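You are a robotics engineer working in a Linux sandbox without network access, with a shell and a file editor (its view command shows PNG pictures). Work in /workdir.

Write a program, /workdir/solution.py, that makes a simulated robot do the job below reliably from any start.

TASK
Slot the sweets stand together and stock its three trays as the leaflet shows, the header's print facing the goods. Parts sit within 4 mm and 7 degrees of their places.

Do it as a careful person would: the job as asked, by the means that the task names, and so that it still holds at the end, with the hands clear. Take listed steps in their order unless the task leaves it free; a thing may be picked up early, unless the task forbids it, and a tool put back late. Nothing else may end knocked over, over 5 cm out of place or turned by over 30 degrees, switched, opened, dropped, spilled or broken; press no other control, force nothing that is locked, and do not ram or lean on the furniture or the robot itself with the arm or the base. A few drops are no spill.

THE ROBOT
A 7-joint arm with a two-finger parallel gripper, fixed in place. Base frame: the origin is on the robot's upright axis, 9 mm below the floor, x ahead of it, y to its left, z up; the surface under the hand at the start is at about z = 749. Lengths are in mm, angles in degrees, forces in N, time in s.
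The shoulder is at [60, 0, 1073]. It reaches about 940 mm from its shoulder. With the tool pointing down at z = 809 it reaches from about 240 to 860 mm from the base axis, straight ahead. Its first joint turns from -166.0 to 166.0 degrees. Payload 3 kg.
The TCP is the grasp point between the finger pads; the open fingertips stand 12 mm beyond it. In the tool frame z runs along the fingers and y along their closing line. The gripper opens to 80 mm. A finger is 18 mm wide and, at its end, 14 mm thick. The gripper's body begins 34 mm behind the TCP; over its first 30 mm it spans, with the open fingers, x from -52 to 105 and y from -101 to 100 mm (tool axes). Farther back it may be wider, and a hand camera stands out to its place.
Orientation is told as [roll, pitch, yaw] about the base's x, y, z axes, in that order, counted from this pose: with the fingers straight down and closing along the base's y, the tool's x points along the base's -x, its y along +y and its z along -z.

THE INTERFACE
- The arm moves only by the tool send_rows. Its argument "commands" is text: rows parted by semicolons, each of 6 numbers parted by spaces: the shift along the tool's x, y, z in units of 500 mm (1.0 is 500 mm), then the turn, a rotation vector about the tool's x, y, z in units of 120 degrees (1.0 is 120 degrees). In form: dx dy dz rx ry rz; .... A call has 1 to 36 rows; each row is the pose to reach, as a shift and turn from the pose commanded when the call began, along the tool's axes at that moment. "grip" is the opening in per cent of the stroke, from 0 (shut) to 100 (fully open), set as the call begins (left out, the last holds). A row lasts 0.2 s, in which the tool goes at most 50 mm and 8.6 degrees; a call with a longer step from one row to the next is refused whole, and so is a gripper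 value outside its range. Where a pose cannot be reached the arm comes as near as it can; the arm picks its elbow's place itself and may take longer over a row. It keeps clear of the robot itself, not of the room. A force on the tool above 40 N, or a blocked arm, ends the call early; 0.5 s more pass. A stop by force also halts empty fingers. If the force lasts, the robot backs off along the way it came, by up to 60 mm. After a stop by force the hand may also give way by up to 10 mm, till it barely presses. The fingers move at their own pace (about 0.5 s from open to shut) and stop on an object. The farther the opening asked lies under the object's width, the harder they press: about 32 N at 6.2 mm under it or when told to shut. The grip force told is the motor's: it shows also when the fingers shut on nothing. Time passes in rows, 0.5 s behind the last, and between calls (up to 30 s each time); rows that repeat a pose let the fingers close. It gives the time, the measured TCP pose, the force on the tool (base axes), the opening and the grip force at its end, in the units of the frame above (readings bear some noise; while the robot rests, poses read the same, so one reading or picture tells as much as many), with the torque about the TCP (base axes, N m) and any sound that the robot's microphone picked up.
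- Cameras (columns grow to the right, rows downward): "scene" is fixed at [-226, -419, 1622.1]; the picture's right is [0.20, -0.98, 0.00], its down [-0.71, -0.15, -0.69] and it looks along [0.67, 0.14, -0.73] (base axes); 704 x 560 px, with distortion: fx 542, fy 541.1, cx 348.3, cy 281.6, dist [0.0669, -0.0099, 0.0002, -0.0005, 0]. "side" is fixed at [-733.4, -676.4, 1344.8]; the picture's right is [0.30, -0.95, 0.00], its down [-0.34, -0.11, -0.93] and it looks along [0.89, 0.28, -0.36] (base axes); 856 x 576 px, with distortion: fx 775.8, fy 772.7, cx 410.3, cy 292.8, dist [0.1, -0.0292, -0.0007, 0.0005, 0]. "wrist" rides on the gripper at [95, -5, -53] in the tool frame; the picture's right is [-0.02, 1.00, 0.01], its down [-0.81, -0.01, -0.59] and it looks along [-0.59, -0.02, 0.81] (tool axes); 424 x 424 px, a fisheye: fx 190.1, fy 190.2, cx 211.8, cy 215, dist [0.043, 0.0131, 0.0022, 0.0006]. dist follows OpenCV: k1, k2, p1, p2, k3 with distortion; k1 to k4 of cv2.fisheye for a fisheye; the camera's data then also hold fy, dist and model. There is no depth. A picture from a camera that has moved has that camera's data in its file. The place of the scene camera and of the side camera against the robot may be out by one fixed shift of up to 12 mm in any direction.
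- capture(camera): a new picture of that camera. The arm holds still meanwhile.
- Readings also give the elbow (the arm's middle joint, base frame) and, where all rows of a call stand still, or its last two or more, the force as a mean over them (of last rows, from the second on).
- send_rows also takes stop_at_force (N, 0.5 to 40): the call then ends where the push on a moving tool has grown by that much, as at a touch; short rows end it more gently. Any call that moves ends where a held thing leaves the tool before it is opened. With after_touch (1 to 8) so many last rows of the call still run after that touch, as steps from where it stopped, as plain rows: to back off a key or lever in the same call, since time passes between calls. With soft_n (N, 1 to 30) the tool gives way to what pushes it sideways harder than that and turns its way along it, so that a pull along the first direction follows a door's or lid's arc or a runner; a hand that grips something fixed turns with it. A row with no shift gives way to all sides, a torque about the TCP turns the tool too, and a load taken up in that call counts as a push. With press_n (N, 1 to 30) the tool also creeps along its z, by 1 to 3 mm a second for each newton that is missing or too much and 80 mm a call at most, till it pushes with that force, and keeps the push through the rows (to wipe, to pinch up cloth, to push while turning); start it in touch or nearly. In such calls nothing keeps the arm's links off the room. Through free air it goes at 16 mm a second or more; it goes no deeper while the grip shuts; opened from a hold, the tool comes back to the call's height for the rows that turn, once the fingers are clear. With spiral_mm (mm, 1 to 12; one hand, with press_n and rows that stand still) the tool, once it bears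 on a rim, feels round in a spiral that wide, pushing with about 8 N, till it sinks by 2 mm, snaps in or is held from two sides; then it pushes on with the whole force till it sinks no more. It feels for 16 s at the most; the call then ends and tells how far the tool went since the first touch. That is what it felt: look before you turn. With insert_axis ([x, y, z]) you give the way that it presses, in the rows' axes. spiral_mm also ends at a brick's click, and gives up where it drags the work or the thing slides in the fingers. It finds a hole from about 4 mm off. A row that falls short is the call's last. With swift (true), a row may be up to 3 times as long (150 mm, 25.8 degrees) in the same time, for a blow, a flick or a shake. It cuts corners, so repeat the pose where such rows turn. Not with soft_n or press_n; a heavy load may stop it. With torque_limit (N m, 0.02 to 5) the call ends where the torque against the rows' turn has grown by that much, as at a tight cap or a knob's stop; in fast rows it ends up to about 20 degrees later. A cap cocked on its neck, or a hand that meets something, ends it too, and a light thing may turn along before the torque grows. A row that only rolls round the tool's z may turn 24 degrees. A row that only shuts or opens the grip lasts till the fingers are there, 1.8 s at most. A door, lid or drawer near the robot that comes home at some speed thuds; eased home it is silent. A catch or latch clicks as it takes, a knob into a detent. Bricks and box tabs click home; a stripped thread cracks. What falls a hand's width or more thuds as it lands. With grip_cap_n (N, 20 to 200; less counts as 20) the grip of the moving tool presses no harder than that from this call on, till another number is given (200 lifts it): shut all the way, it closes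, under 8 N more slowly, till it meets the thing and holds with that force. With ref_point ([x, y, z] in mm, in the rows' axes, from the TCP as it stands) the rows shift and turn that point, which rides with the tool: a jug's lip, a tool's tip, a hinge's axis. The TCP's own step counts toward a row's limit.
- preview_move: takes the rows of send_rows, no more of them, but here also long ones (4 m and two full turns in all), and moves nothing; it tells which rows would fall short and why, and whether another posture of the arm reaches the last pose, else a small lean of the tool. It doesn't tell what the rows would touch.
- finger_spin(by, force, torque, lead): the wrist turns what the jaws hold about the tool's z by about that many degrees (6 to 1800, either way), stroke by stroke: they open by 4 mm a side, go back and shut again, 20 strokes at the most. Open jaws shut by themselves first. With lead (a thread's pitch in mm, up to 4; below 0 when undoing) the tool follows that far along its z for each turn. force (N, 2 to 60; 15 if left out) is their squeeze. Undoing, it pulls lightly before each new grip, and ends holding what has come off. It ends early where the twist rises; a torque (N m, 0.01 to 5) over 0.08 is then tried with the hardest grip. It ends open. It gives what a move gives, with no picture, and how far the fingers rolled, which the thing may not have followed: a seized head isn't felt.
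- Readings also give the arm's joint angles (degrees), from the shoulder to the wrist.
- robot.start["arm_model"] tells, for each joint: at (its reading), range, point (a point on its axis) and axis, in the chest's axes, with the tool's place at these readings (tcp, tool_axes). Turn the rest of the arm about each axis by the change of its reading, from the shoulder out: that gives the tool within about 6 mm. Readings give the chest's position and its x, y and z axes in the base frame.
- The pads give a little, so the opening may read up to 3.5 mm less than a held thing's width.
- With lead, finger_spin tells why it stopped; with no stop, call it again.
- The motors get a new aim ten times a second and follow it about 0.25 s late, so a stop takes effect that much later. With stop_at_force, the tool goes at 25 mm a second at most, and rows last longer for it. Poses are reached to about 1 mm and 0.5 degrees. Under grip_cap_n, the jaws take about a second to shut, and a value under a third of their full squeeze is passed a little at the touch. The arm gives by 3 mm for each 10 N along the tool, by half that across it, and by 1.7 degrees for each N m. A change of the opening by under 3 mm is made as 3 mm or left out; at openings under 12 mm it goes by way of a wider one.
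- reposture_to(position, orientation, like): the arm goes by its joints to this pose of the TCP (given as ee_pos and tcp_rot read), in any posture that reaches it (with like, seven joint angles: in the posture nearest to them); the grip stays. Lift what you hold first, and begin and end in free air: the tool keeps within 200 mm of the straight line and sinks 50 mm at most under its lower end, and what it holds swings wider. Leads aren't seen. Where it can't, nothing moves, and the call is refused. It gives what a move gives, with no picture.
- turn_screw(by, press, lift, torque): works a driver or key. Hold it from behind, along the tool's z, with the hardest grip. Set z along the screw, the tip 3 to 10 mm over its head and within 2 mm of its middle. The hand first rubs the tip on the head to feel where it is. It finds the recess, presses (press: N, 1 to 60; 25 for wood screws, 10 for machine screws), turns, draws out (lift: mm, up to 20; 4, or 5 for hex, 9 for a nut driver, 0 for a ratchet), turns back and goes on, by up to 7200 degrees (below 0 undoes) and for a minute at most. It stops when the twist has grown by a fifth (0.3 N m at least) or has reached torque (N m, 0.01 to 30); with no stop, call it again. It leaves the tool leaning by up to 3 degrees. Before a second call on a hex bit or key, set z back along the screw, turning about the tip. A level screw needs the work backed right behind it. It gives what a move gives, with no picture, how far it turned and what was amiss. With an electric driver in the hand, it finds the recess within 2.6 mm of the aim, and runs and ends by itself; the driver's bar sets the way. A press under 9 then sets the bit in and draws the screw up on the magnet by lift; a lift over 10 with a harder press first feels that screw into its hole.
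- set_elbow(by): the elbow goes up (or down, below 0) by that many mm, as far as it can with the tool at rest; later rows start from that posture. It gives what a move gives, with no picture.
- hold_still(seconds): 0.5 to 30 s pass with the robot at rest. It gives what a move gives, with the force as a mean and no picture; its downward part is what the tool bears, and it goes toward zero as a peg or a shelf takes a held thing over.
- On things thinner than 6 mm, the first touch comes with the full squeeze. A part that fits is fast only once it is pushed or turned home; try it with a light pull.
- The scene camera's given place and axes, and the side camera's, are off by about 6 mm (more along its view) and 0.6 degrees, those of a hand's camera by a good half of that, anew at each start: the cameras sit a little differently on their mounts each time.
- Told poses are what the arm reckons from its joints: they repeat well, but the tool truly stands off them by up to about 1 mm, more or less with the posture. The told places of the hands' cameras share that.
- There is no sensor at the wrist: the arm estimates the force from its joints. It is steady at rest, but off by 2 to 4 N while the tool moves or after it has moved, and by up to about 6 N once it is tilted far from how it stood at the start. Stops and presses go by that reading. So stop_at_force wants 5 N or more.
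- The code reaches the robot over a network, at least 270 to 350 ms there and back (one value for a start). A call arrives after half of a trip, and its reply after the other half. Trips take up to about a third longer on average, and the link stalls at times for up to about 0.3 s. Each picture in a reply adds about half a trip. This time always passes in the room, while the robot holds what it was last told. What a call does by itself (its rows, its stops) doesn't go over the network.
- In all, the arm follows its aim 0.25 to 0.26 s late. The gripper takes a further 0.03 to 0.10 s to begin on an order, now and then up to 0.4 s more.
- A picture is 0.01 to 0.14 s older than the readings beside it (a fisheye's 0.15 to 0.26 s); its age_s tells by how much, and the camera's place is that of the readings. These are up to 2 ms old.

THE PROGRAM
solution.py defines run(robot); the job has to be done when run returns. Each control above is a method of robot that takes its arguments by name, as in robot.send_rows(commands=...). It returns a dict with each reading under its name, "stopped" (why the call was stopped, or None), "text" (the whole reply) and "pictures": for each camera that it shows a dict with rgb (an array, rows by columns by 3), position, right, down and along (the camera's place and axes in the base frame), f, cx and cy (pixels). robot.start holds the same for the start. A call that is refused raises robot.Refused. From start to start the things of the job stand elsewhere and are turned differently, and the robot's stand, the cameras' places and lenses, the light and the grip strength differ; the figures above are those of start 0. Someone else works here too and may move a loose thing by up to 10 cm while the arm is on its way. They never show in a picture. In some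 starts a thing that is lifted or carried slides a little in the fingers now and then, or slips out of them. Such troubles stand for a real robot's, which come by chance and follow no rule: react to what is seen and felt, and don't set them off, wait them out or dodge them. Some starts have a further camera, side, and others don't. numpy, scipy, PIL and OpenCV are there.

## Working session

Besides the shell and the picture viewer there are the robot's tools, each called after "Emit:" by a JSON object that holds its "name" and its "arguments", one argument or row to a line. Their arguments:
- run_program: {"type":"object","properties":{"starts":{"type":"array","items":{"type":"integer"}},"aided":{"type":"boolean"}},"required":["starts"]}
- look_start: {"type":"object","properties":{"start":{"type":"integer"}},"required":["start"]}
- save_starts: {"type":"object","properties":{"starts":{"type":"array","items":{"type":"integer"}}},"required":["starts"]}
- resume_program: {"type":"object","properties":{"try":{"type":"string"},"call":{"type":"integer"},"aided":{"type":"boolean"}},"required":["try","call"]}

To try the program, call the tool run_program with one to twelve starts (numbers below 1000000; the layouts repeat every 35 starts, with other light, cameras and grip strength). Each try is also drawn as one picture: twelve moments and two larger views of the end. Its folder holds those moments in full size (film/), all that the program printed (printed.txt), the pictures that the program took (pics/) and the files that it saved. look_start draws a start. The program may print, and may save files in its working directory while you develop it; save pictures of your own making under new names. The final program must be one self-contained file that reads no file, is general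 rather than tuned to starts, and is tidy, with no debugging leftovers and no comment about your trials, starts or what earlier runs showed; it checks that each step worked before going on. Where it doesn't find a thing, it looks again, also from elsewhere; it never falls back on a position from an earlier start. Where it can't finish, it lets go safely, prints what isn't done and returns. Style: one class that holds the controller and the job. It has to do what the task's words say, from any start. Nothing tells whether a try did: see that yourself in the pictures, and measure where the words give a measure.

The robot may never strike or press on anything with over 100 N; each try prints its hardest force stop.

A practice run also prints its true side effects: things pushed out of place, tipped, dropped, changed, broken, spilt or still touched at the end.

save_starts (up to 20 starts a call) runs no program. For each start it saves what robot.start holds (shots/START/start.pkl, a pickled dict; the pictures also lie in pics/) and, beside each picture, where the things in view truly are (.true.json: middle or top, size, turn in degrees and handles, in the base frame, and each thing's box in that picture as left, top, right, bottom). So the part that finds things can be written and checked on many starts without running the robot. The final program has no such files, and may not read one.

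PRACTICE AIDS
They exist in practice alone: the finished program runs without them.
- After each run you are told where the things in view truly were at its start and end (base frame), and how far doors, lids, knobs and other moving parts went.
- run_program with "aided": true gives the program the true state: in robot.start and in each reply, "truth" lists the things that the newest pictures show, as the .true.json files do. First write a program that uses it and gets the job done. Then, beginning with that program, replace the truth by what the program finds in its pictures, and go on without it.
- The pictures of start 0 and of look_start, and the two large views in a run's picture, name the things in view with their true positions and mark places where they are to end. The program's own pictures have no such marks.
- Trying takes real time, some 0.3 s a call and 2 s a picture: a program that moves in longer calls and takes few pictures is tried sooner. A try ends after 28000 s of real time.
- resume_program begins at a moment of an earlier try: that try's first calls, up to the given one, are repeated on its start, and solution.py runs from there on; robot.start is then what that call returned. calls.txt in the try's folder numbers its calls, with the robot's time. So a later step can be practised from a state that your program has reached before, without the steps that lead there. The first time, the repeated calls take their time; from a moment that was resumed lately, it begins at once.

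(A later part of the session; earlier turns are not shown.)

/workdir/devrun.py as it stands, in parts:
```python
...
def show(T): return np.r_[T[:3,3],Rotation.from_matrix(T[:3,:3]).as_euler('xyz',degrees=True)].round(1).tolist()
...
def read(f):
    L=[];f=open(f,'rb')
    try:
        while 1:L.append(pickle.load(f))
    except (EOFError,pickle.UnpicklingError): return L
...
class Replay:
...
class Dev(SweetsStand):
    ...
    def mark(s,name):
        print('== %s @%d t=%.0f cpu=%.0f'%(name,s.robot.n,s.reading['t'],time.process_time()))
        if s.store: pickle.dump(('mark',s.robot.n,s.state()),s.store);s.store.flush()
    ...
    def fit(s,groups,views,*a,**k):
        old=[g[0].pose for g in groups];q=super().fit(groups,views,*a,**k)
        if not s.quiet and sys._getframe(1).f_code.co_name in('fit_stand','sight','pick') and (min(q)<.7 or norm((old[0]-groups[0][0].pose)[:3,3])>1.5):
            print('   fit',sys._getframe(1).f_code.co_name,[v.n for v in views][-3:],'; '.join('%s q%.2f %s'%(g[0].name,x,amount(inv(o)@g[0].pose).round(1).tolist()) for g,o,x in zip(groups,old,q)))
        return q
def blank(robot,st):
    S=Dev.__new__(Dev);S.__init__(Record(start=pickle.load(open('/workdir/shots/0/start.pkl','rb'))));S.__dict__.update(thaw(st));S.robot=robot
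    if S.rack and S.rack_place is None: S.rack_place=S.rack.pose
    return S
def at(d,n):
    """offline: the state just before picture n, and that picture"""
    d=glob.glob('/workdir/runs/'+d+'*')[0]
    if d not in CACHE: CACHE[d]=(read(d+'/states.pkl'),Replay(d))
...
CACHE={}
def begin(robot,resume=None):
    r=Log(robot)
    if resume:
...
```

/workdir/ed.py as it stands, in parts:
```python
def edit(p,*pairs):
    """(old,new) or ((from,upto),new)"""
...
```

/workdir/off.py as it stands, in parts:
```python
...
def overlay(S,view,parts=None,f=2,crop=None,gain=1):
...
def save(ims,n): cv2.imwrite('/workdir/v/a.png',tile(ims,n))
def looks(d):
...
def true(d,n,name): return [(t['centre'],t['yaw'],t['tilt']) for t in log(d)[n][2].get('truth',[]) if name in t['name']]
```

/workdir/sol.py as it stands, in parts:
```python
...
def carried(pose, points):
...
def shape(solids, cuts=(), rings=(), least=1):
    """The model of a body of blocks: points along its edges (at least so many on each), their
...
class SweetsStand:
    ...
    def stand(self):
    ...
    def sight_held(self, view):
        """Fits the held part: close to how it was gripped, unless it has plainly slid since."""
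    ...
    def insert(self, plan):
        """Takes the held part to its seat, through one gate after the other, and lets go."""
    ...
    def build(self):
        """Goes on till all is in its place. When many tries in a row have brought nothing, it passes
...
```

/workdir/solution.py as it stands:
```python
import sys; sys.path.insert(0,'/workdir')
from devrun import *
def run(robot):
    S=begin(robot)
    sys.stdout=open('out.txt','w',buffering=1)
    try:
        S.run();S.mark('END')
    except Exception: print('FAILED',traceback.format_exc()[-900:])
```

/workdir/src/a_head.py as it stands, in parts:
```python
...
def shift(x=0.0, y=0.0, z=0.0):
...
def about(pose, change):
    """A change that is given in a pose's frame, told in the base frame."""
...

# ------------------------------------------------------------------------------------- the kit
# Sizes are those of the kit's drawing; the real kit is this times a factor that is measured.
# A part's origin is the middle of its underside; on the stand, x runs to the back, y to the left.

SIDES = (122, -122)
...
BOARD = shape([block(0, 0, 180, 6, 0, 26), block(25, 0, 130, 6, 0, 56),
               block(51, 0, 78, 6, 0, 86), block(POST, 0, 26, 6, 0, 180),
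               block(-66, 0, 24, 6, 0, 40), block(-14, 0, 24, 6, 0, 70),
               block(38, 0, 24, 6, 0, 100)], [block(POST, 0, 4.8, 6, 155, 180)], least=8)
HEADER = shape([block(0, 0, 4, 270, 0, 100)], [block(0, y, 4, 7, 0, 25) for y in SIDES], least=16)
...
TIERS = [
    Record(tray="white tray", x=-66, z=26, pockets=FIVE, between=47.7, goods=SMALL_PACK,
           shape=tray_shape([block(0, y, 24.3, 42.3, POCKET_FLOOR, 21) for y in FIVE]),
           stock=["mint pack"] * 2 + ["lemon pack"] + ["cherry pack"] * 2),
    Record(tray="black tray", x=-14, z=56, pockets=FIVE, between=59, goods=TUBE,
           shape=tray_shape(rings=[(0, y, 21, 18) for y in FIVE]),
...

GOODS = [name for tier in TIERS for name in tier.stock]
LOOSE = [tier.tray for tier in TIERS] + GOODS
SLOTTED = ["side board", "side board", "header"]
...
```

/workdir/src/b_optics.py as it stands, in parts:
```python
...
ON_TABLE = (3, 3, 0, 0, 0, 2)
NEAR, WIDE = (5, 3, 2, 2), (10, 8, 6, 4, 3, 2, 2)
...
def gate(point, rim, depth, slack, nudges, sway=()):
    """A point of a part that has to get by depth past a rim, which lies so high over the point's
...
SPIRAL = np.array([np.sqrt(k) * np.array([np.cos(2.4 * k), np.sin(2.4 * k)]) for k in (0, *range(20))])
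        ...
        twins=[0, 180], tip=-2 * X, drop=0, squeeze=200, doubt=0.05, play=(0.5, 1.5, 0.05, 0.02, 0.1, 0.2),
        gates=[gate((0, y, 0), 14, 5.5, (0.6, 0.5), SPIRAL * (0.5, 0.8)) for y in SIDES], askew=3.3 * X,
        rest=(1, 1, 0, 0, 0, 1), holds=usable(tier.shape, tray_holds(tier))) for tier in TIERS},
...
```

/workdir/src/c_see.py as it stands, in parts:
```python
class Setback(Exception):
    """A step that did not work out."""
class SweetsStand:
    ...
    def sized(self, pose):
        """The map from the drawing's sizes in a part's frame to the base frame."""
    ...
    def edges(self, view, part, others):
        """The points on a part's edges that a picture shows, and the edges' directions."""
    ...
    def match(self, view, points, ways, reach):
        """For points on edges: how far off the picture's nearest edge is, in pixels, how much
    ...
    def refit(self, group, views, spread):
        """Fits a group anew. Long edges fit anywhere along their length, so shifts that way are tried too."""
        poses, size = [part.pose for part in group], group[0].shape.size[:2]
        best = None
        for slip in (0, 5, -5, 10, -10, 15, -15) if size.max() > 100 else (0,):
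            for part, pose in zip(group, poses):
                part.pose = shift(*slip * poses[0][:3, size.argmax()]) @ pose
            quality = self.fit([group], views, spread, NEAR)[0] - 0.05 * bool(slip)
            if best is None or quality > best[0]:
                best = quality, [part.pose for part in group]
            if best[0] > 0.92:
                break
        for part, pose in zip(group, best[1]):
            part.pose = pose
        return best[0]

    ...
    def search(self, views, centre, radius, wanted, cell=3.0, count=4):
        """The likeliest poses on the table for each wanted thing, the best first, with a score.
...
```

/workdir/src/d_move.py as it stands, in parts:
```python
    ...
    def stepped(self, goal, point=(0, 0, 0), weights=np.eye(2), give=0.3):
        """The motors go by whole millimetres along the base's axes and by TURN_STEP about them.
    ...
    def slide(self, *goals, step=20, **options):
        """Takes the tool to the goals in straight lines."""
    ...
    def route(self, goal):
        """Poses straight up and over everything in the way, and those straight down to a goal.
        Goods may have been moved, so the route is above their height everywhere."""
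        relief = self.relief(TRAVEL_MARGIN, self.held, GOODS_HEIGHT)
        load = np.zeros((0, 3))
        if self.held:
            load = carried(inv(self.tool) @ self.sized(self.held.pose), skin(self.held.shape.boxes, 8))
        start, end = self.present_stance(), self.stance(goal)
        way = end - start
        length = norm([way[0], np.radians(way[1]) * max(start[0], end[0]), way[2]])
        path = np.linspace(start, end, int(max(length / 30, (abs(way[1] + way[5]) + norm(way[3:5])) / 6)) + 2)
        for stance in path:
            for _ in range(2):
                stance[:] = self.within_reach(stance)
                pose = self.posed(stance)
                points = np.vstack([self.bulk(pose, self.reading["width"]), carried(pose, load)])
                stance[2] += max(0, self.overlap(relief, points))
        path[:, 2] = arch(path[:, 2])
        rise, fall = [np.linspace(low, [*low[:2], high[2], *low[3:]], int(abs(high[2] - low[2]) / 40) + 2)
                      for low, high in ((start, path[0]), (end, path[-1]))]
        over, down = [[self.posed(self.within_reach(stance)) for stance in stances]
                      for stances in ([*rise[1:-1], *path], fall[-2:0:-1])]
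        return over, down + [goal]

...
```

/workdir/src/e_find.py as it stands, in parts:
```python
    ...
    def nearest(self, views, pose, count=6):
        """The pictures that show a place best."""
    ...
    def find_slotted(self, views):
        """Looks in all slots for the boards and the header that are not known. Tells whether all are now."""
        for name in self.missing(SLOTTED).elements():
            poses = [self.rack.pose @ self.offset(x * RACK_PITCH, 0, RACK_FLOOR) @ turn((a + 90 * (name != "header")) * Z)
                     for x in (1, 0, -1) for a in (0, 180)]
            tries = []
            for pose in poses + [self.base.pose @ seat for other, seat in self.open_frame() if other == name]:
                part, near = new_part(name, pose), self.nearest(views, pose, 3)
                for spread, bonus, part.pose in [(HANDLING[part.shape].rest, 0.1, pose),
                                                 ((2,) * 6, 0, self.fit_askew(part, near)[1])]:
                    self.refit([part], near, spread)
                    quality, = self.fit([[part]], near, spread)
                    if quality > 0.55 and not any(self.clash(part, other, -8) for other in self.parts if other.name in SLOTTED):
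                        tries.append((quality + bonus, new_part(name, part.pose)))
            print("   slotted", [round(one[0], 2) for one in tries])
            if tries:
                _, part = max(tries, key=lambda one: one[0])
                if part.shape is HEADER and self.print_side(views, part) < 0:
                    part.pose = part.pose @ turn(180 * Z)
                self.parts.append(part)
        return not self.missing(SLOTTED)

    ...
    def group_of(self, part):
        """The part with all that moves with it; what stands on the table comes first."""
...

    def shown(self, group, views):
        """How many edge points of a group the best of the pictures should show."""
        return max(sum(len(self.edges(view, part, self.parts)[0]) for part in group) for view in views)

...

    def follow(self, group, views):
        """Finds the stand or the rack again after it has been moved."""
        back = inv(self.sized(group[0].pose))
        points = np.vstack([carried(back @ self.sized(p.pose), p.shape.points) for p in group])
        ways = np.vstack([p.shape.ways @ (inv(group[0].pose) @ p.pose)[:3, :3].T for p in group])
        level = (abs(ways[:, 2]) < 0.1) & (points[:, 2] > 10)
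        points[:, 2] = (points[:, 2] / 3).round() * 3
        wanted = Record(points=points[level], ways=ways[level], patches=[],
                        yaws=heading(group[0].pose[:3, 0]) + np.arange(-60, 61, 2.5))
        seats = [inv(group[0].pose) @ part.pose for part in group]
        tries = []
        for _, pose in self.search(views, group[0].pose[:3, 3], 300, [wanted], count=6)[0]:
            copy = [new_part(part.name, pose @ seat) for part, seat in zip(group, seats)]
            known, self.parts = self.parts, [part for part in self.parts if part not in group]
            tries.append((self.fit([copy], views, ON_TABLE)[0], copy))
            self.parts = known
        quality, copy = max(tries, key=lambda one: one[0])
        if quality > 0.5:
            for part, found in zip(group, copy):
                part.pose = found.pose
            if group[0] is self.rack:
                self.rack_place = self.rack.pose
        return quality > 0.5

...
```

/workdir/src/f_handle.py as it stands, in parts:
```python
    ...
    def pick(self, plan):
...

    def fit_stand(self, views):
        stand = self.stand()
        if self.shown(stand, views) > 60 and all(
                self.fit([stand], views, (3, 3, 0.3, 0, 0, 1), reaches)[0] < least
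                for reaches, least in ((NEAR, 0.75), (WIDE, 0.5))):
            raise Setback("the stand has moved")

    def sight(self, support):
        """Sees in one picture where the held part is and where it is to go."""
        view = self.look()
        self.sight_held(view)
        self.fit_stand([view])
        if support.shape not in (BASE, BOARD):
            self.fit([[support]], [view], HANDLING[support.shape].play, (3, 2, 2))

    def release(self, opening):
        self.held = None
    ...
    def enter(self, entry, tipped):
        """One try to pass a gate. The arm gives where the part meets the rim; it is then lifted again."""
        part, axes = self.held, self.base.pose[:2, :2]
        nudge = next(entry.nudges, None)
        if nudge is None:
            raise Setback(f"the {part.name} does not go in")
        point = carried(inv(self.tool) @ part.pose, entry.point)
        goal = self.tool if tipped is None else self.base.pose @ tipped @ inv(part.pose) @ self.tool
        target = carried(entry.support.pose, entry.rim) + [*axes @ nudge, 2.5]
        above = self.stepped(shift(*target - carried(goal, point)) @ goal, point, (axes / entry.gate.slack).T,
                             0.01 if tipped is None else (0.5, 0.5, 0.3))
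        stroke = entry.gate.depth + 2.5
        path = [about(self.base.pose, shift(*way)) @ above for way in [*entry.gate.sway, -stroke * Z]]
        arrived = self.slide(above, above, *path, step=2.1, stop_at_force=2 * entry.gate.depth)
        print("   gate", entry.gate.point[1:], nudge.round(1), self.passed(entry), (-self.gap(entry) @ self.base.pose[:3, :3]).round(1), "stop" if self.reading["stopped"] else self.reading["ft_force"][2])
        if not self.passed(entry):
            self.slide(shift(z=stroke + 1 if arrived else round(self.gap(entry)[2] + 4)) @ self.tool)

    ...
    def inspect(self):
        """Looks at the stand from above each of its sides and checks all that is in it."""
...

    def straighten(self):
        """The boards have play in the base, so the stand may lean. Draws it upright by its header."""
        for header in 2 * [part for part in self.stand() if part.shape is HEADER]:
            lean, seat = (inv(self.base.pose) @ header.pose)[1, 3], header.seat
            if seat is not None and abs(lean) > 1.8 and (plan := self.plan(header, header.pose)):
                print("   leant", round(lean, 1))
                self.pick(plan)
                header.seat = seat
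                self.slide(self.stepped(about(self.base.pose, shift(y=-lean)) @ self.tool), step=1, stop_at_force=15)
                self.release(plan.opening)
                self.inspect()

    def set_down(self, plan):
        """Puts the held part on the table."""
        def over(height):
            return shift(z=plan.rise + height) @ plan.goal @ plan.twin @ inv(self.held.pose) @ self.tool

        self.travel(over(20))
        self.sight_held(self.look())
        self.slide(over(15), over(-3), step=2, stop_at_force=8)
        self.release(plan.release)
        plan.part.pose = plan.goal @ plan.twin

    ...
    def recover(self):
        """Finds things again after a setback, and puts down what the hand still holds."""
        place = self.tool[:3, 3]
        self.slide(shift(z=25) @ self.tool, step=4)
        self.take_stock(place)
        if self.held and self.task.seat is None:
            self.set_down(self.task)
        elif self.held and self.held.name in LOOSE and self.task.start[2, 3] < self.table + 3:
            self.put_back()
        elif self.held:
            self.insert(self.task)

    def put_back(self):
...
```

```bash
cd /workdir && cat > t18.py <<'E'
import re,glob,collections
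H=collections.defaultdict(list)
for d in sorted(glob.glob('runs/0[23]*_start*')):
    if d[5:8] not in('022','026','030'): continue
    for s in open(d+'/out.txt').read().split('== '):
        name=s.split(' @')[0]
        if 'tray' not in name and name!='header': continue
        g=re.findall(r'gate \[ *(-?\d+) +(\d+)\] \[(.*?)\] (\w+) \[(.*?)\]',s)
        if not g: continue
        c=collections.Counter((a,b) for a,b,_,ok,_ in g if ok=='False')
        hold=re.search(r'plan .*?\[(.*?)\]',s)[1].split(',')
        for k in dict.fromkeys((a,b) for a,b,*_ in g): H[name,k].append(c[k])
        if max(c.values(),default=0)>=3: print(d[5:],name,'hold y',hold[1],'lean',hold[4],'yaw',hold[5],[(a,b,c[a,b],n) for a,b,n,ok,p in g if ok=='True'],'SLID' in s)
for k,v in H.items(): print(k,sorted(collections.Counter(v).items()))
E
python3 t18.py
```

```text
022_start16 header hold y  28.2 lean  0.0 yaw  90.0 [('122', '0', 0, '0. 0.'), ('-122', '0', 0, '0. 0.'), ('122', '25', 18, '-4.1  0.2'), ('122', '25', 18, ' 3. -3.'), ('122', '25', 18, '-0.2  4.4'), ('122', '0', 0, '0. 0.'), ('-122', '0', 0, '0. 0.'), ('122', '25', 18, '0. 0.'), ('-122', '25', 0, '0. 0.')] True
022_start18 header hold y  -27.9 lean  0.0 yaw  -90.0 [('122', '0', 0, '0. 0.'), ('-122', '0', 0, '0. 0.'), ('122', '25', 11, ' 1.3 -2.9'), ('-122', '25', 0, '0. 0.')] True
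022_start23 header hold y  0.0 lean  0.0 yaw  -90.0 [('122', '0', 0, '0. 0.'), ('-122', '0', 0, '0. 0.'), ('122', '25', 12, '1.  3.2'), ('-122', '25', 0, '0. 0.')] True
026_start34 header hold y  83.3 lean  0.0 yaw  90.0 [('122', '0', 0, '0. 0.'), ('-122', '0', 0, '0. 0.'), ('122', '25', 20, '-0.2  4.4'), ('-122', '25', 0, '0. 0.')] True
030_start190 white tray hold y  0.0 lean  0.0 yaw  90.0 [('122', '0', 0, '0. 0.'), ('-122', '0', 3, ' 0.1 -1.1')] False
030_start213 white tray hold y  -49.5 lean  0.0 yaw  -90.0 [('122', '0', 3, ' 0.1 -1.1')] True
030_start213 white tray hold y  -49.5 lean  0.0 yaw  -90.0 [('122', '0', 3, ' 0.1 -1.1')] True
('white tray', ('122', '0')) [(0, 28), (3, 2)]
('white tray', ('-122', '0')) [(0, 26), (1, 1), (3, 1), (21, 2)]
('black tray', ('122', '0')) [(0, 28)]
('black tray', ('-122', '0')) [(0, 28)]
('brown tray', ('122', '0')) [(0, 28)]
('brown tray', ('-122', '0')) [(0, 27), (1, 1)]
('header', ('122', '0')) [(0, 27)]
('header', ('-122', '0')) [(0, 27)]
('header', ('122', '25')) [(0, 23), (11, 1), (12, 1), (18, 1), (20, 1)]
('header', ('-122', '25')) [(0, 24), (1, 1), (2, 2)]
```

```bash
cd /workdir && python3 t16.py 2>&1 | sed 's/np.float64//g' | cut -c1-170
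```

```text
/workdir/t16.py:6: SyntaxWarning: invalid escape sequence '\d'
  sec=[s for s in txt.split('== ') if s.startswith('white tray') and 'gate' in s][0];n=int(re.search('@(\d+)',sec)[1])
022_start16 lean [(1.5), (-0.2)] true 2.3 [2, 0] after 0.2 [1, 0] misses 0 0 yaw [(0.04), (0.03)] hold 0
022_start17 lean [(1.8), (-0.5)] true 2.9 [2, 1] after 2.9 [1, 1] misses 0 0 yaw [(-0.26), (0.06)] hold 0
022_start18 lean [(0.1), (-1.2)] true 0.4 [0, 1] after -0.5 [0, 0] misses 0 0 yaw [(0.06), (-0.01)] hold 0
022_start19 lean [(0.0), (-0.5)] true 0.3 [0, 0] after 1.0 [0, 1] misses 0 0 yaw [(0.0), (-0.01)] hold 0
022_start20 lean [(0.3), (-0.3)] true 1.1 [0, 1] after 1.1 [0, 0] misses 0 0 yaw [(-0.12), (-0.05)] hold 0
022_start21 lean [(1.1), (-0.6)] true 2.2 [1, 1] after 0.3 [1, 1] misses 0 0 yaw [(-0.07), (-0.07)] hold 0
022_start22 lean [(1.8), (-0.0)] true 1.4 [0, 2] after 0.4 [0, 1] misses 0 0 yaw [(0.17), (0.13)] hold 0
022_start23 lean [(0.2), (-1.0)] true 3.5 [1, 1] after -0.2 [0, 0] misses 0 1 yaw [(-0.0), (0.26), (0.08)] hold 0
022_start24 lean [(-0.0), (-1.4)] true 1.7 [0, 2] after 1.7 [0, 1] misses 0 0 yaw [(-0.07), (-0.03)] hold 0
022_start25 lean [(0.6), (-1.4)] true 2.9 [1, 1] after 0.8 [1, 2] misses 0 0 yaw [(-0.01), (-0.17), (-0.15)] hold -25
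026_start26 lean [(-0.2), (-0.1)] true 0.4 [0, 0] after 0.4 [0, 0] misses 0 0 yaw [(-0.31), (-0.14)] hold 0
026_start27 lean [(0.2), (-1.5)] true 2.4 [0, 2] after 1.4 [0, 1] misses 0 0 yaw [(-0.07), (-0.1)] hold 0
026_start28 lean [(1.3), (0.2)] true 1.5 [1, 0] after 0.8 [0, 0] misses 0 0 yaw [(0.01), (0.03)] hold 0
026_start29 lean [(-0.3), (-1.1)] true 0.1 [0, 1] after -0.4 [1, 2] misses 0 0 yaw [(-0.35), (-0.4), (-0.4)] hold 0
026_start30 lean [(0.3), (-1.0)] true 1.9 [0, 1] after 0.9 [0, 1] misses 0 0 yaw [(-0.04), (-0.18)] hold 0
026_start31 lean [(-0.0), (-0.1)] true -0.5 [0, 0] after -0.5 [0, 0] misses 0 0 yaw [(-0.07), (-0.05)] hold 50
026_start32 lean [(0.3), (-0.2)] true 1.3 [1, 1] after 2.2 [1, 0] misses 0 0 yaw [(-0.45), (-0.02)] hold 0
026_start33 lean [(0.6), (-0.1)] true 0.7 [1, 0] after 0.9 [0, 0] misses 0 0 yaw [(-0.05), (-0.04)] hold 0
026_start34 lean [(-0.1), (0.1)] true 0.6 [0, 0] after -0.7 [0, 0] misses 0 0 yaw [(-0.12), (-0.03)] hold 0
030_start185 lean [(0.3), (-1.5)] true 2.4 [0, 2] after 1.4 [0, 1] misses 0 0 yaw [(-0.12), (-0.18)] hold 0
030_start186 lean [(0.0), (0.0)] true -0.1 [0, 0] after 0.5 [1, 0] misses 0 0 yaw [(0.05), (-0.14), (-0.34)] hold 0
030_start187 lean [(1.6), (-0.2)] true 3.0 [2, 0] after 0.2 [0, 0] misses 0 0 yaw [(0.08), (0.16)] hold 0
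030_start188 lean [(0.6), (-0.2)] true 1.4 [1, 0] after 1.3 [1, 0] misses 0 0 yaw [(0.05), (0.06)] hold 0
030_start189 lean [(0.1), (-0.4)] true 0.8 [0, 1] after -0.0 [0, 0] misses 0 0 yaw [(0.1), (0.09)] hold 0
030_start190 lean [(-0.3), (-0.8)] true 0.7 [0, 1] after 1.2 [1, 0] misses 0 3 yaw [(-0.14), (0.0), (-0.19)] hold 0
030_start210 lean [(0.1), (-0.8)] true 1.6 [0, 1] after 1.6 [1, 0] misses 0 0 yaw [(-0.2), (-0.21)] hold 0
030_start213 lean [(1.4), (0.1)] true 2.3 [0, 2] after 4.8 [2, 1] misses 3 21 yaw [(-0.41), (-0.51), (-0.56)] hold -50
030_start218 lean [(0.0), (0.0)] true -0.1 [0, 0] after 0.9 [0, 1] misses 0 0 yaw [(0.01), (0.16)] hold 0
030_start219 lean [(-0.0), (-0.1)] true 1.2 [0, 0] after 0.3 [1, 0] misses 0 0 yaw [(-0.03), (0.04)] hold 0
```

```bash
cd /workdir && cat > t19.py <<'E'
from off import *
import re,sys
from multiprocessing import Pool
def one(d):
    out=[]
    txt=open(d+'/out.txt').read();st=read(d+'/states.pkl');r=Replay(d)
    for sec in [s for s in txt.split('== ') if re.match('white tray',s) and 'gate' in s]:
        n=int(re.search(r'@(\d+)',sec)[1])
        S0=blank(r,[x for x in st if x[0]=='mark' and x[1]==n][0][2]);P0=[p.pose for p in S0.stand()];row=[]
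        for k,m,b in st:
            if k=='look' and m>n:
                Q=blank(r,b)
                if row and not Q.held or len(row)>=4: break
                if not Q.held: continue
                S,v=at(d[5:],m);S.sight_held(v);res=[]
                for sp in (1,0):
                    for p,T in zip(S.stand(),P0): p.pose=T
                    q=S.fit([S.stand()],[v],(3,3,.3,0,0,sp),NEAR)[0]
                    D=inv(P0[0])@S.base.pose;g=np.array([[-66,122,40],[-66,-122,40.]]);e=carried(D,g)-g
                    res.append('%.2f x%+.1f%+.1f y%+.1f'%(q,e[0,0],e[1,0],e[0,1]))
                row.append(' / '.join(res))
        out.append(d[5:]+'  '+' | '.join(row[1:3]))
    CACHE.clear()
    return out
if __name__=='__main__':
    import io,contextlib
    D=[d for d in sorted(glob.glob('runs/0[23]*_start*')) if d[5:8] in('026','030')]
    with Pool(4) as p:
        for o in p.map(one,D): print(*o,sep='\n')
E
nproc; python3 t19.py | grep -v SLID
```

```text
2
026_start26  0.96 x+0.2-0.5 y+0.8 / 0.95 x+0.1+0.1 y+0.5 | 0.96 x-0.2-0.5 y+0.4 / 0.96 x-0.2-0.2 y+0.2
026_start27  0.91 x+0.5+1.0 y-0.4 / 0.97 x+1.6+1.6 y-0.1 | 0.92 x+1.6+1.4 y-0.3 / 0.93 x+1.6+1.6 y-0.4
026_start28  0.97 x-0.0+0.1 y-0.4 / 0.97 x+0.0+0.0 y-0.3 | 0.96 x+1.3+0.6 y-0.8 / 0.97 x+0.5+0.5 y-0.8
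026_start29  0.95 x+1.0-0.5 y+0.7 / 0.94 x+0.6+0.6 y-0.5 | 0.94 x+1.4+0.2 y+0.9 / 0.94 x+1.1+1.1 y-0.1
026_start30  0.98 x+0.3-0.9 y+0.2 / 0.98 x-0.1-0.1 y-0.3 | 0.98 x+0.0-1.2 y-0.1 / 0.98 x-0.4-0.4 y-0.6
026_start31  0.90 x+0.6+0.3 y-0.1 / 0.89 x+0.4+0.4 y-0.2 | 0.93 x+0.6+0.4 y-0.3 / 0.93 x+0.4+0.4 y-0.3
026_start32  0.95 x-0.3-0.3 y-0.6 / 0.95 x-0.3-0.3 y-0.6 | 0.93 x+0.5-0.1 y+1.0 / 0.93 x+0.5+0.5 y+0.7
026_start33  0.98 x-0.3-0.5 y-0.2 / 0.98 x-0.5-0.5 y-0.2 | 0.96 x-0.5-0.4 y-0.3 / 0.96 x-0.4-0.4 y-0.3
026_start34  0.93 x+0.5+0.7 y-0.3 / 0.93 x+0.6+0.6 y-0.3 | 0.95 x+0.5+1.0 y-0.1 / 0.95 x+0.6+0.6 y+0.0
030_start185  0.97 x+0.0-0.7 y+0.4 / 0.98 x-0.2-0.2 y+0.1 | 0.97 x+0.1-0.4 y+0.5 / 0.97 x+0.1+0.1 y+0.3
030_start186  0.95 x-0.1-0.6 y-0.9 / 0.95 x-0.2-0.2 y-1.1 | 0.94 x+0.3-1.2 y+0.7 / 0.95 x+0.0+0.0 y+0.4
030_start187  0.95 x-0.4+0.1 y+0.8 / 0.95 x+0.0+0.0 y+1.0 | 0.95 x-0.3+0.0 y+0.8 / 0.96 x+0.0+0.0 y+1.0
030_start188  0.91 x+0.5+0.7 y+0.4 / 0.95 x+0.8+0.8 y+0.5 | 0.96 x-0.2+0.9 y-0.1 / 0.91 x+1.0+1.0 y+0.2
030_start189  0.97 x+0.6+1.0 y+0.0 / 0.97 x+0.9+0.9 y+0.1 | 0.97 x+0.6+1.0 y+0.1 / 0.97 x+1.0+1.0 y+0.2
030_start190  0.93 x-0.4-0.3 y+0.1 / 0.93 x-0.3-0.3 y+0.1 | 0.92 x+0.3-0.5 y+0.3 / 0.90 x-0.6-0.6 y+0.2
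030_start210  0.96 x-0.5-1.4 y-0.1 / 0.96 x-0.8-0.8 y-0.8 | 0.96 x-0.8-1.4 y-0.4 / 0.96 x-1.0-1.0 y-0.8
030_start213  0.92 x+1.3-0.8 y+1.2 / 0.91 x+0.7+0.7 y-0.5 | 0.94 x+1.0-0.8 y+1.1 / 0.95 x+0.6+0.6 y-0.4
030_start213  0.90 x+1.0-4.7 y+1.3 / 0.81 x-0.3-0.3 y-3.5 | 0.91 x+0.8-2.9 y+0.6 / 0.77 x+0.0+0.0 y-2.3
030_start218  0.97 x+0.8+1.5 y+0.4 / 0.96 x+0.8+0.8 y+0.6 | 0.97 x+0.5+1.4 y+0.3 / 0.97 x+0.6+0.6 y+0.6
030_start219  0.88 x+0.0+0.2 y+0.4 / 0.89 x+0.1+0.1 y+0.5 | 0.83 x-0.6-0.1 y+0.5 / 0.83 x-0.3-0.3 y+0.6
```

```bash
cd /workdir && grep GONE runs/030_start219/out.txt | cut -c1-120; cat > t20.py <<'E'
from off import *
import re
d='030_start219'
for m in re.findall(r"GONE \[\('(.*?)', \[(.*?)\]\)\] (\d+)",open('runs/'+d+'/out.txt').read()):
    S,v=at(d,int(m[2]));xy=eval(m[1]);p=min(S.parts,key=lambda p:norm(p.pose[:2,3]-xy))
    P=S.edges(v,p,S.parts)[0];D=norm(P-S.eye(v)[:3,3],axis=1)
    print(m,len(P),len(p.shape.points),np.percentile(D,[0,25,50,75,100]).round(),S.refit([p],[v],ON_TABLE).round(2))
E
python3 t20.py
```

```text
GONE [('rose pack', [554.0, 119.0])] 248
GONE [('rose pack', [554.0, 118.0])] 262
GONE [('rose pack', [554.0, 118.0])] 276
GONE [('rose pack', [554.0, 118.0])] 290
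GONE [('rose pack', [554.0, 118.0])] 304
('rose pack', '554.0, 119.0', '248') 74 292 [78. 79. 82. 89. 92.] 0.48
('rose pack', '554.0, 118.0', '262') 74 292 [77. 79. 82. 89. 91.] 0.48
('rose pack', '554.0, 118.0', '276') 74 292 [78. 80. 83. 90. 92.] 0.48
('rose pack', '554.0, 118.0', '290') 74 292 [77. 79. 82. 88. 91.] 0.48
('rose pack', '554.0, 118.0', '304') 74 292 [78. 80. 83. 89. 92.] 0.48
```

```bash
cd /workdir && python3 - <<'E'
from off import *
S,v=at('030_start219',248);save([overlay(S,v,f=2)],1)
E
```

```text
(no output)
```

View /workdir/v/a.png

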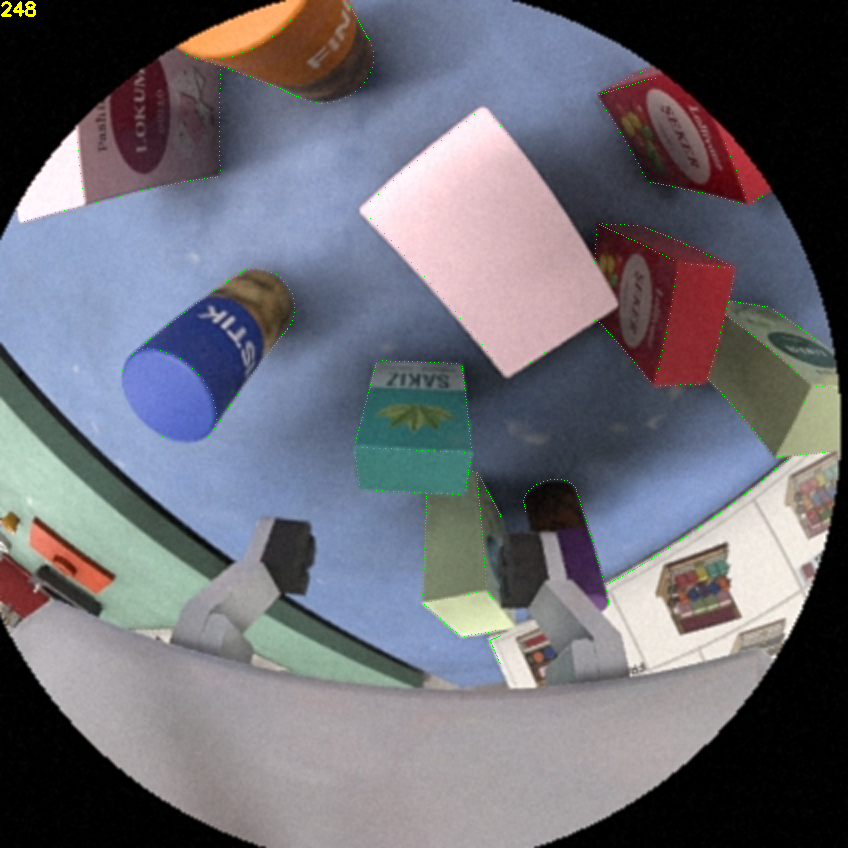

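```bash
cd /workdir && for d in runs/0*_start*; do f=$d/out.txt; [ -f $f ] || f=$d/printed.txt; s=$(grep -h -E "slipped out|left the tool" $f 2>/dev/null | grep -o "the [a-z ]* slipped out" | tr '\n' ';'); [ -n "$s" ] && echo "${d#runs/} $s $(grep -h -E 'Not done|stocked' $f | cut -c1-60)"; done; ls runs | cut -c1-3 | uniq -c | tr '\n' ' '
```

```text
018_start8 the rose pack slipped out;the pistachio pack slipped out;the pistachio pack slipped out; 
019_start13 the rose pack slipped out; 
019_start14 the mint pack slipped out; 
019_start8 the pistachio pack slipped out; 
021_start14 the rose pack slipped out;the peanut tube slipped out; Not done: peanut tube, rose pack, pistachio pack, pistachio 
022_start21 the raisin tube slipped out;the hazelnut tube slipped out;the pistachio pack slipped out;the pistachio pack slipped out; The stand is built and stocked.
022_start24 the side board slipped out;the hazelnut tube slipped out; Not done: pistachio pack
026_start27 the white tray slipped out;the cherry pack slipped out; The stand is built and stocked.
026_start33 the brown tray slipped out; Not done: pistachio pack
028_start175 the side board slipped out; Not done: side board, side board, white tray, black tray, br
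028_start177 the pistachio pack slipped out;the rose pack slipped out; The stand is built and stocked.
028_start178 the side board slipped out; Not done: side board, white tray, black tray, brown tray, he
028_start179 the black tray slipped out; The stand is built and stocked.
028_start181 the rose pack slipped out;the rose pack slipped out; The stand is built and stocked.
028_start182 the mint pack slipped out; Not done: mint pack, hazelnut tube, peanut tube, raisin tube
030_start185 the peanut tube slipped out; The stand is built and stocked.
030_start187 the header slipped out; Not done: header, mint pack, mint pack, lemon pack, cherry p
030_start188 the lemon pack slipped out;the rose pack slipped out; The stand is built and stocked.
030_start189 the mint pack slipped out; The stand is built and stocked.
030_start219 the mint pack slipped out; The stand is built and stocked.
      1 003       1 004       6 005       4 006       1 007       1 008       4 009       1 010       1 011       4 012       1 013       1 014       3 015       4 016       1 017       6 018       6 019       1 020       1 021      10 022       1 023       1 024       1 025       9 026       1 027      10 028       5 029      10 030 
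```

```bash
cd /workdir && cp -r src /tmp/src_030 && python3 - <<'E'
from ed import edit
edit('src/e_find.py',
(('    def shown(self','    def follow(self'),'''    def showing(self, group, views, least):
        """The pictures that should show more than so many edge points of a group."""
        return [view for view in views if sum(len(self.edges(view, part, self.parts)[0]) for part in group) > least]

    def strays(self, views, place, radius):
        """Fits the things round a place anew, and gives the groups that the pictures show to have gone.
        A small error of height counts for much from close by, so a poor fit is tried again with that free."""
        gone = []
        for part in self.parts:
            group = self.group_of(part)
            if part in (self.leaflet, self.held, *group[1:]) or norm(part.pose[:2, 3] - place[:2]) > radius:
                continue
            poses = [p.pose for p in group]
            near = self.nearest(self.showing(group, views, sum(len(p.shape.points) for p in group) / 4), part.pose)
            if near and self.refit(group, near, ON_TABLE) < 0.5:
                set_poses(group, poses)
                if self.fit([group], near, (1, 1, 3, 0, 0, 1), NEAR)[0] < 0.7:
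                    gone.append(group)
                set_poses(group, poses)
        return gone

'''),
('''            for part, found in zip(group, copy):
                part.pose = found.pose
''','''            set_poses(group, [part.pose for part in copy])
'''),
("if quality > 0.55 and not any(self.clash","if quality > 0.7 and not any(self.clash"))
edit('src/a_head.py',('''

# ------------------------------------------------------------------------------------- the kit''','''

def set_poses(parts, poses):
    for part, pose in zip(parts, poses):
        part.pose = pose


# ------------------------------------------------------------------------------------- the kit'''))
edit('src/c_see.py',('''            for part, pose in zip(group, poses):
                part.pose = shift(*slip * poses[0][:3, size.argmax()]) @ pose
''','''            set_poses(group, [shift(*slip * poses[0][:3, size.argmax()]) @ pose for pose in poses])
'''),('''        for part, pose in zip(group, best[1]):
            part.pose = pose
''','''        set_poses(group, best[1])
'''))
edit('src/d_move.py',('''        rise, fall = [np.linspace(low, [*low[:2], high[2], *low[3:]], int(abs(high[2] - low[2]) / 40) + 2)
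                      for low, high in ((start, path[0]), (end, path[-1]))]''','''        rise, fall = [np.linspace(low, [*low[:2], high[2], *low[3:]], int(abs(high[2] - low[2]) / step) + 2)
                      for low, high, step in ((start, path[0], 40), (end, path[-1], 12))]'''),
("and those straight down to a goal","and those slowly down to a goal"))
edit('src/b_optics.py',('''        gates=[gate((0, y, 0), 14, 5.5, (0.6, 0.5), SPIRAL * (0.5, 0.8)) for y in SIDES], askew=3.3 * X,''',
'''        gates=[gate((0, y, 0), 14, 5.5, (0.6, 0.5), SPIRAL[:10] * pitch)
               for y, pitch in zip(SIDES, [(0.5, 0.8), (0.8, 0.5)])], askew=3.3 * X,'''))
edit('src/f_handle.py',
(('    def fit_stand(self','    def sight(self'),'''    def fit_stand(self, views):
        """Fits the stand. A held tray hides most of it, so it then counts as turned only if that is plain."""
        stand = self.stand()
        if not self.showing(stand, views, 60):
            return
        if self.held and self.held.name in TRAYS:
            firm, = self.fit([stand], views, (3, 3, 0.3, 0, 0, 0), NEAR)
            poses = [part.pose for part in stand]
            if firm > max(0.75, self.fit([stand], views, (3, 3, 0.3, 0, 0, 1), NEAR)[0] - 0.06):
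                set_poses(stand, poses)
                return
        if all(self.fit([stand], views, (3, 3, 0.3, 0, 0, 1), reaches)[0] < least
               for reaches, least in ((NEAR, 0.75), (WIDE, 0.5))):
            raise Setback("the stand has moved")

'''),
('''        if nudge is None:
''','''        if nudge is None:
            self.thwarted.append(self.base.pose @ self.task.seat @ self.task.twin @ self.task.hold)
'''),
(('    def straighten(self','    def set_down(self'),'''    def straighten(self):
        """The boards have play in the base, so they may lean. Draws them upright: one by one while
        they are bare, and later by the header."""
        frame = self.stand()[1:]
        bare = all(part.shape is BOARD for part in frame)
        for part in 2 * [part for part in frame if bare or part.shape is HEADER]:
            seat, plan = part.seat, self.plan(part, part.pose)
            if seat is None or plan is None:
                continue
            lean = ((inv(self.base.pose) @ part.pose - seat) @ plan.hold)[1, 3]
            if abs(lean) > 1.8:
                print("   leant", round(lean, 1))
                self.pick(plan)
                part.seat = seat
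                self.slide(self.stepped(about(self.base.pose, shift(y=-lean)) @ self.tool), step=1, stop_at_force=15)
                self.release(plan.opening)
                part.pose = self.base.pose @ seat
                self.inspect()

'''),
('''            for part, pose in zip(group, poses):
                part.pose = pose
''','''            set_poses(group, poses)
'''),
('''            self.put_back()
        elif self.held:''','''            self.put_back()
            self.inspect()
            self.straighten()
        elif self.held:'''))
edit('src/a_head.py',('''GOODS = [name for tier in TIERS for name in tier.stock]
LOOSE = [tier.tray for tier in TIERS] + GOODS''','''TRAYS = [tier.tray for tier in TIERS]
GOODS = [name for tier in TIERS for name in tier.stock]
LOOSE = TRAYS + GOODS'''))
E
grep -n "shown" src/*.py; sh build.sh
```

```text
(no output)
```

```bash
cd /workdir && cat > stub_res.py <<'E'
import sys; sys.path.insert(0,'/workdir')
from devrun import *
MORE=1
CASES=[('030_start213',142),('030_start213',371)]
def run(robot):
    r=robot.start
    def far(c):
        o=read('/workdir/runs/%s/log.pkl'%c[0])[c[1]][2]
        w=lambda r:np.array(r['ee_pos'] if 'ee_pos' in r else r['pictures']['wrist']['position'])
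        return norm(w(o)-w(r))
    S=begin(robot,min(CASES,key=far))
    sys.stdout=open('out.txt','w',buffering=1);S.quiet=False
    n=len(S.stand())+MORE;adv=Dev.advance
    def advance(s):
        if len(s.stand())>=n: raise End
        adv(s)
    Dev.advance=advance
    try: S.build()
    except End: pass
    except Exception: print('FAILED',traceback.format_exc()[-900:])
    S.mark('END')
E
cp stub_res.py solution.py; cat stub_slip.py
```

```text
import sys; sys.path.insert(0,'/workdir')
from devrun import *
def run(robot):
    d,mark,name,c=('019_start13',350,'rose',(826,108)) if robot.start['t']>800 else ('019_start14',257,'mint',(715,-160))
    S=begin(robot,(d,mark))
    sys.stdout=open('out.txt','w',buffering=1)
    S.tool=told_pose(robot.start);S.quiet=False
    S.parts.remove(min((p for p in S.parts if name in p.name and p.seat is None),key=lambda p:norm(p.pose[:2,3]-(c or 0))))
    try:
        S.recover();S.run();S.mark('END')
    except Exception: print('FAILED',traceback.format_exc()[-900:])
```

Emit:
{"name": "resume_program", "arguments": {
  "try": "030_start213",
  "call": 142,
  "aided": true
}}

```text
start 213: the program ran to its end; ended at 405 s after 29 calls; force stops 0; side effects: none; picture: runs/031_start213/film.png
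truly, at the start (base frame, mm): side board middle [673.0, -102.0, 827.0], turned -36.0 degrees; side board middle [700.0, -123.0, 827.0], turned -36.0 degrees; white stand tray middle [547.0, 31.0, 744.0], turned -117.0 degrees; mint gum pack middle [79.0, -543.0, 763.0], turned 128.0 degrees; mint gum pack middle [21.0, -620.0, 763.0], turned 11.0 degrees; lemon drop pack middle [253.0, -393.0, 763.0], turned 46.0 degrees; cherry drop pack middle [94.0, -446.0, 763.0], turned -38.0 degrees; cherry drop pack middle [97.0, -390.0, 763.0], turned -30.0 degrees; black stand tray middle [411.0, -26.0, 744.0], turned 49.0 degrees; hazelnut tube middle [203.0, -505.0, 771.0], turned 74.0 degrees; peanut tube middle [213.0, -317.0, 771.0], turned 168.0 degrees; raisin tube middle [217.0, -255.0, 771.0], turned -133.0 degrees; peanut tube middle [233.0, -606.0, 771.0], turned -154.0 degrees; hazelnut tube middle [151.0, -283.0, 771.0], turned -60.0 degrees; brown stand tray middle [636.0, -16.0, 744.0], turned -126.0 degrees; rose delight pack middle [140.0, -657.0, 770.0], turned -28.0 degrees
truly, at the end (base frame, mm): side board middle [358.0, -385.0, 826.0], turned 50.0 degrees; side board middle [514.0, -201.0, 826.0], turned 50.0 degrees; white stand tray middle [486.0, -336.0, 773.0], turned 50.0 degrees; mint gum pack middle [79.0, -543.0, 763.0], turned 128.0 degrees; mint gum pack middle [21.0, -620.0, 763.0], turned 11.0 degrees; lemon drop pack middle [253.0, -393.0, 763.0], turned 46.0 degrees; cherry drop pack middle [94.0, -446.0, 763.0], turned -38.0 degrees; cherry drop pack middle [97.0, -390.0, 763.0], turned -30.0 degrees; black stand tray middle [411.0, -26.0, 744.0], turned 49.0 degrees; hazelnut tube middle [203.0, -505.0, 771.0], turned 74.0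 degrees; peanut tube middle [213.0, -317.0, 771.0], turned 168.0 degrees; raisin tube middle [217.0, -255.0, 771.0], turned -133.0 degrees; peanut tube middle [233.0, -606.0, 771.0], turned -154.0 degrees; hazelnut tube middle [151.0, -283.0, 771.0], turned -60.0 degrees; brown stand tray middle [636.0, -16.0, 744.0], turned -126.0 degrees; rose delight pack middle [140.0, -657.0, 770.0], turned -28.0 degrees
```

Emit:
{"name": "resume_program", "arguments": {
  "try": "030_start213",
  "call": 371,
  "aided": true
}}

```text
start 213: the program ran to its end; ended at 1091 s after 110 calls; force stops 0; side effects: none; picture: runs/032_start213/film.png
truly, at the start (base frame, mm): side board middle [673.0, -102.0, 827.0], turned -36.0 degrees; side board middle [700.0, -123.0, 827.0], turned -36.0 degrees; white stand tray middle [547.0, 31.0, 744.0], turned -117.0 degrees; mint gum pack middle [79.0, -543.0, 763.0], turned 128.0 degrees; mint gum pack middle [21.0, -620.0, 763.0], turned 11.0 degrees; lemon drop pack middle [253.0, -393.0, 763.0], turned 46.0 degrees; cherry drop pack middle [94.0, -446.0, 763.0], turned -38.0 degrees; cherry drop pack middle [97.0, -390.0, 763.0], turned -30.0 degrees; black stand tray middle [411.0, -26.0, 744.0], turned 49.0 degrees; hazelnut tube middle [203.0, -505.0, 771.0], turned 74.0 degrees; peanut tube middle [213.0, -317.0, 771.0], turned 168.0 degrees; raisin tube middle [217.0, -255.0, 771.0], turned -133.0 degrees; peanut tube middle [233.0, -606.0, 771.0], turned -154.0 degrees; hazelnut tube middle [151.0, -283.0, 771.0], turned -60.0 degrees; brown stand tray middle [636.0, -16.0, 744.0], turned -126.0 degrees; rose delight pack middle [140.0, -657.0, 770.0], turned -28.0 degrees
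truly, at the end (base frame, mm): side board middle [372.0, -388.0, 826.0], turned 52.0 degrees; side board middle [519.0, -197.0, 826.0], turned 52.0 degrees; white stand tray middle [497.0, -332.0, 773.0], turned -128.0 degrees; mint gum pack middle [79.0, -543.0, 763.0], turned 128.0 degrees; mint gum pack middle [21.0, -620.0, 763.0], turned 11.0 degrees; lemon drop pack middle [253.0, -393.0, 763.0], turned 46.0 degrees; cherry drop pack middle [94.0, -446.0, 763.0], turned -38.0 degrees; cherry drop pack middle [97.0, -390.0, 763.0], turned -30.0 degrees; black stand tray middle [410.0, -26.0, 744.0], turned 49.0 degrees; hazelnut tube middle [203.0, -505.0, 771.0], turned 74.0 degrees; peanut tube middle [213.0, -317.0, 771.0], turned 168.0 degrees; raisin tube middle [217.0, -255.0, 771.0], turned -133.0 degrees; peanut tube middle [233.0, -606.0, 771.0], turned -154.0 degrees; hazelnut tube middle [151.0, -283.0, 771.0], turned -60.0 degrees; brown stand tray middle [636.0, -16.0, 744.0], turned -126.0 degrees; rose delight pack middle [140.0, -657.0, 770.0], turned -28.0 degrees
```

```bash
cd /workdir && for d in $(ls -d runs/03[12]*); do echo "## $d"; grep -v '^  !' $d/out.txt | cut -c1-160; done
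```

```text
## runs/031_start213
== white tray @0 t=339 cpu=2
   plan white tray cost 9.2 open 18/10 rise 0.0 [-0.0, -49.5, 15.0, 0.0, 0.0, -90.0] [514.0, 8.0, -325.0, -0.0, 0.0, 54.0]
   width 47.2 47.6 41.4
   gate [122   0] [0. 0.] True [ 0.1  0.5 -5.3] -0.9
   gate [-122    0] [0. 0.] True [ 0.1  0.  -5.6] -0.1
   off [-0.6 -0.3  0.1 -0.4  0.  -0.1] [0.3, 0.1, 5.4]
   sits white tray [1.07 0.95] [-0.4  0.2  0. ] [ 0. -0.]
== END @29 t=404 cpu=7
## runs/032_start213
== white tray @0 t=858 cpu=3
   plan white tray cost 9.2 open 18/10 rise 0.0 [-0.0, -49.5, 15.0, 0.0, 0.0, -90.0] [514.0, 8.0, -325.0, -0.0, 0.0, 54.0]
   width 47.2 47.6 40.6
   gate [122   0] [0. 0.] True [ 0.3  0.4 -3.2] 3.1
   SLID 18 [-0.1, -0.2, -0.5, 0.0, -0.1, -0.1]
   fit fit_stand [18] base q0.83 [-4.3, -7.4, -0.2, 0.0, 0.0, 0.0]
   gate [-122    0] [0. 0.] False [-0.3 -0.1 -0. ] 3.7
   fit fit_stand [21] base q0.81 [0.2, -1.9, 0.0, 0.0, 0.0, 0.0]
   fit fit_stand [21] base q0.81 [0.5, -1.6, 0.1, 0.0, 0.0, 0.6]
   gate [122   0] [0. 0.] False [-0.9  0.4 -1.5] 6.9
   fit fit_stand [24] base q0.81 [0.7, -1.3, -0.0, 0.0, 0.0, 0.6]
   gate [122   0] [-0.4  0.5] False [-1.7  1.3 -0.5] 5.8
   SLID 27 [-0.0, 0.1, 0.1, 0.0, -2.0, 0.2]
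   fit fit_stand [27] base q0.78 [0.6, -1.4, 0.0, 0.0, 0.0, 0.6]
   gate [122   0] [ 0.1 -1.1] False [-0.3 -1.1 -0.2] 5.8
   gate [122   0] [0.5 1.1] False [ 0.2  1.3 -1.1] 6.1
   fit fit_stand [33] base q0.81 [0.8, -1.4, 0.0, 0.0, 0.0, 0.6]
   gate [122   0] [-1.  -0.3] False [-1.9  1.  -0.2] 7.4
   SLID 36 [-0.0, -0.0, 0.3, 0.0, -2.3, 0.2]
   fit fit_stand [36] base q0.78 [0.6, -1.9, 0.1, 0.0, 0.0, 0.7]
   gate [122   0] [ 0.9 -1. ] False [-0.4 -0.5  0.5] stop
   gate [122   0] [-0.3  1.9] False [-1.7  1.5 -0.9] 5.6
   fit fit_stand [42] base q0.82 [0.2, 1.6, 0.0, 0.0, 0.0, 0.0]
   fit fit_stand [42] base q0.78 [0.7, -1.6, 0.1, 0.0, 0.0, 0.7]
   gate [122   0] [-0.6 -1.9] False [-2.2 -2.4 -0.5] stop
   SLID 45 [-0.0, 0.0, 0.1, 0.1, -1.9, 0.1]
   gate [122   0] [1.3 0.8] False [ 0.8  1.3 -0.9] 6.4
   fit fit_stand [48] base q0.80 [0.8, 1.4, 0.0, 0.0, 0.0, 0.0]
   fit fit_stand [48] base q0.83 [0.8, -1.5, -0.0, 0.0, 0.0, 0.7]
Setback: the white tray does not go in
GONE [('base', [447.0, -293.0])] 59
FOUND True []
Setback: the stand has moved
GONE [('base', [596.0, -104.0])] 82
FOUND True []
== white tray @82 t=1026 cpu=25
   plan white tray cost 9.7 open 18/10 rise 0.0 [0.0, 0.0, 20.8, 0.0, 0.0, 180.0] [488.0, 4.0, -319.0, -0.0, 0.0, -31.0]
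   width 47.0 47.3 40.8
   SLID 94 [-0.0, -0.0, -0.6, 0.0, -0.2, -0.1]
   gate [122   0] [0. 0.] True [ 0.2 -0.6 -5.1] -0.8
   gate [-122    0] [0. 0.] True [-0.2 -0.3 -5.3] -1.4
   off [-0.5 -1.1  0.1 -0.1  0.2  0.2] [-0.4, 0.4, 5.4]
   sits white tray [1.06 0.97] [-0.1 -0.6  0. ] [ 0. -0.]
== END @110 t=1090 cpu=30
```

```bash
cd /workdir && python3 - <<'E'
from off import *
d='032_start213'
print(looks(d)[:10])
ims=[]
for n in (15,18,21):
    S,v=at(d,n);print(n,show(S.base.pose),true(d,n,'board'),[carried(S.sized(p.pose),[0,0,90]).round(1) for p in S.stand()[1:]])
    ims.append(overlay(S,v,f=2,crop=(150,0,424,330)))
save(ims,3)
E
```

```text
[4, 6, 13, 16, 18, 21, 24, 27, 30, 33]
15 [440.8, -297.4, 733.6, 0.0, 0.0, 140.8] [([364.0, -391.0, 826.0], 51.0, 2), ([520.0, -200.0, 826.0], 51.0, 1)] [array([ 519.1, -202.3,  826.7]), array([ 365. , -390.9,  826.8])]
18 [440.4, -296.6, 733.7, 0.0, 0.0, 140.8] [([364.0, -391.0, 826.0], 51.0, 2), ([519.0, -201.0, 826.0], 51.0, 1)] [array([ 518.8, -201.5,  826.8]), array([ 364.6, -390.1,  826.9])]
21 [448.4, -293.6, 733.5, 0.0, 0.0, 140.8] [([375.0, -386.0, 826.0], 52.0, 2), ([522.0, -197.0, 826.0], 52.0, 1)] [array([ 526.7, -198.5,  826.6]), array([ 372.5, -387. ,  826.7])]
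```

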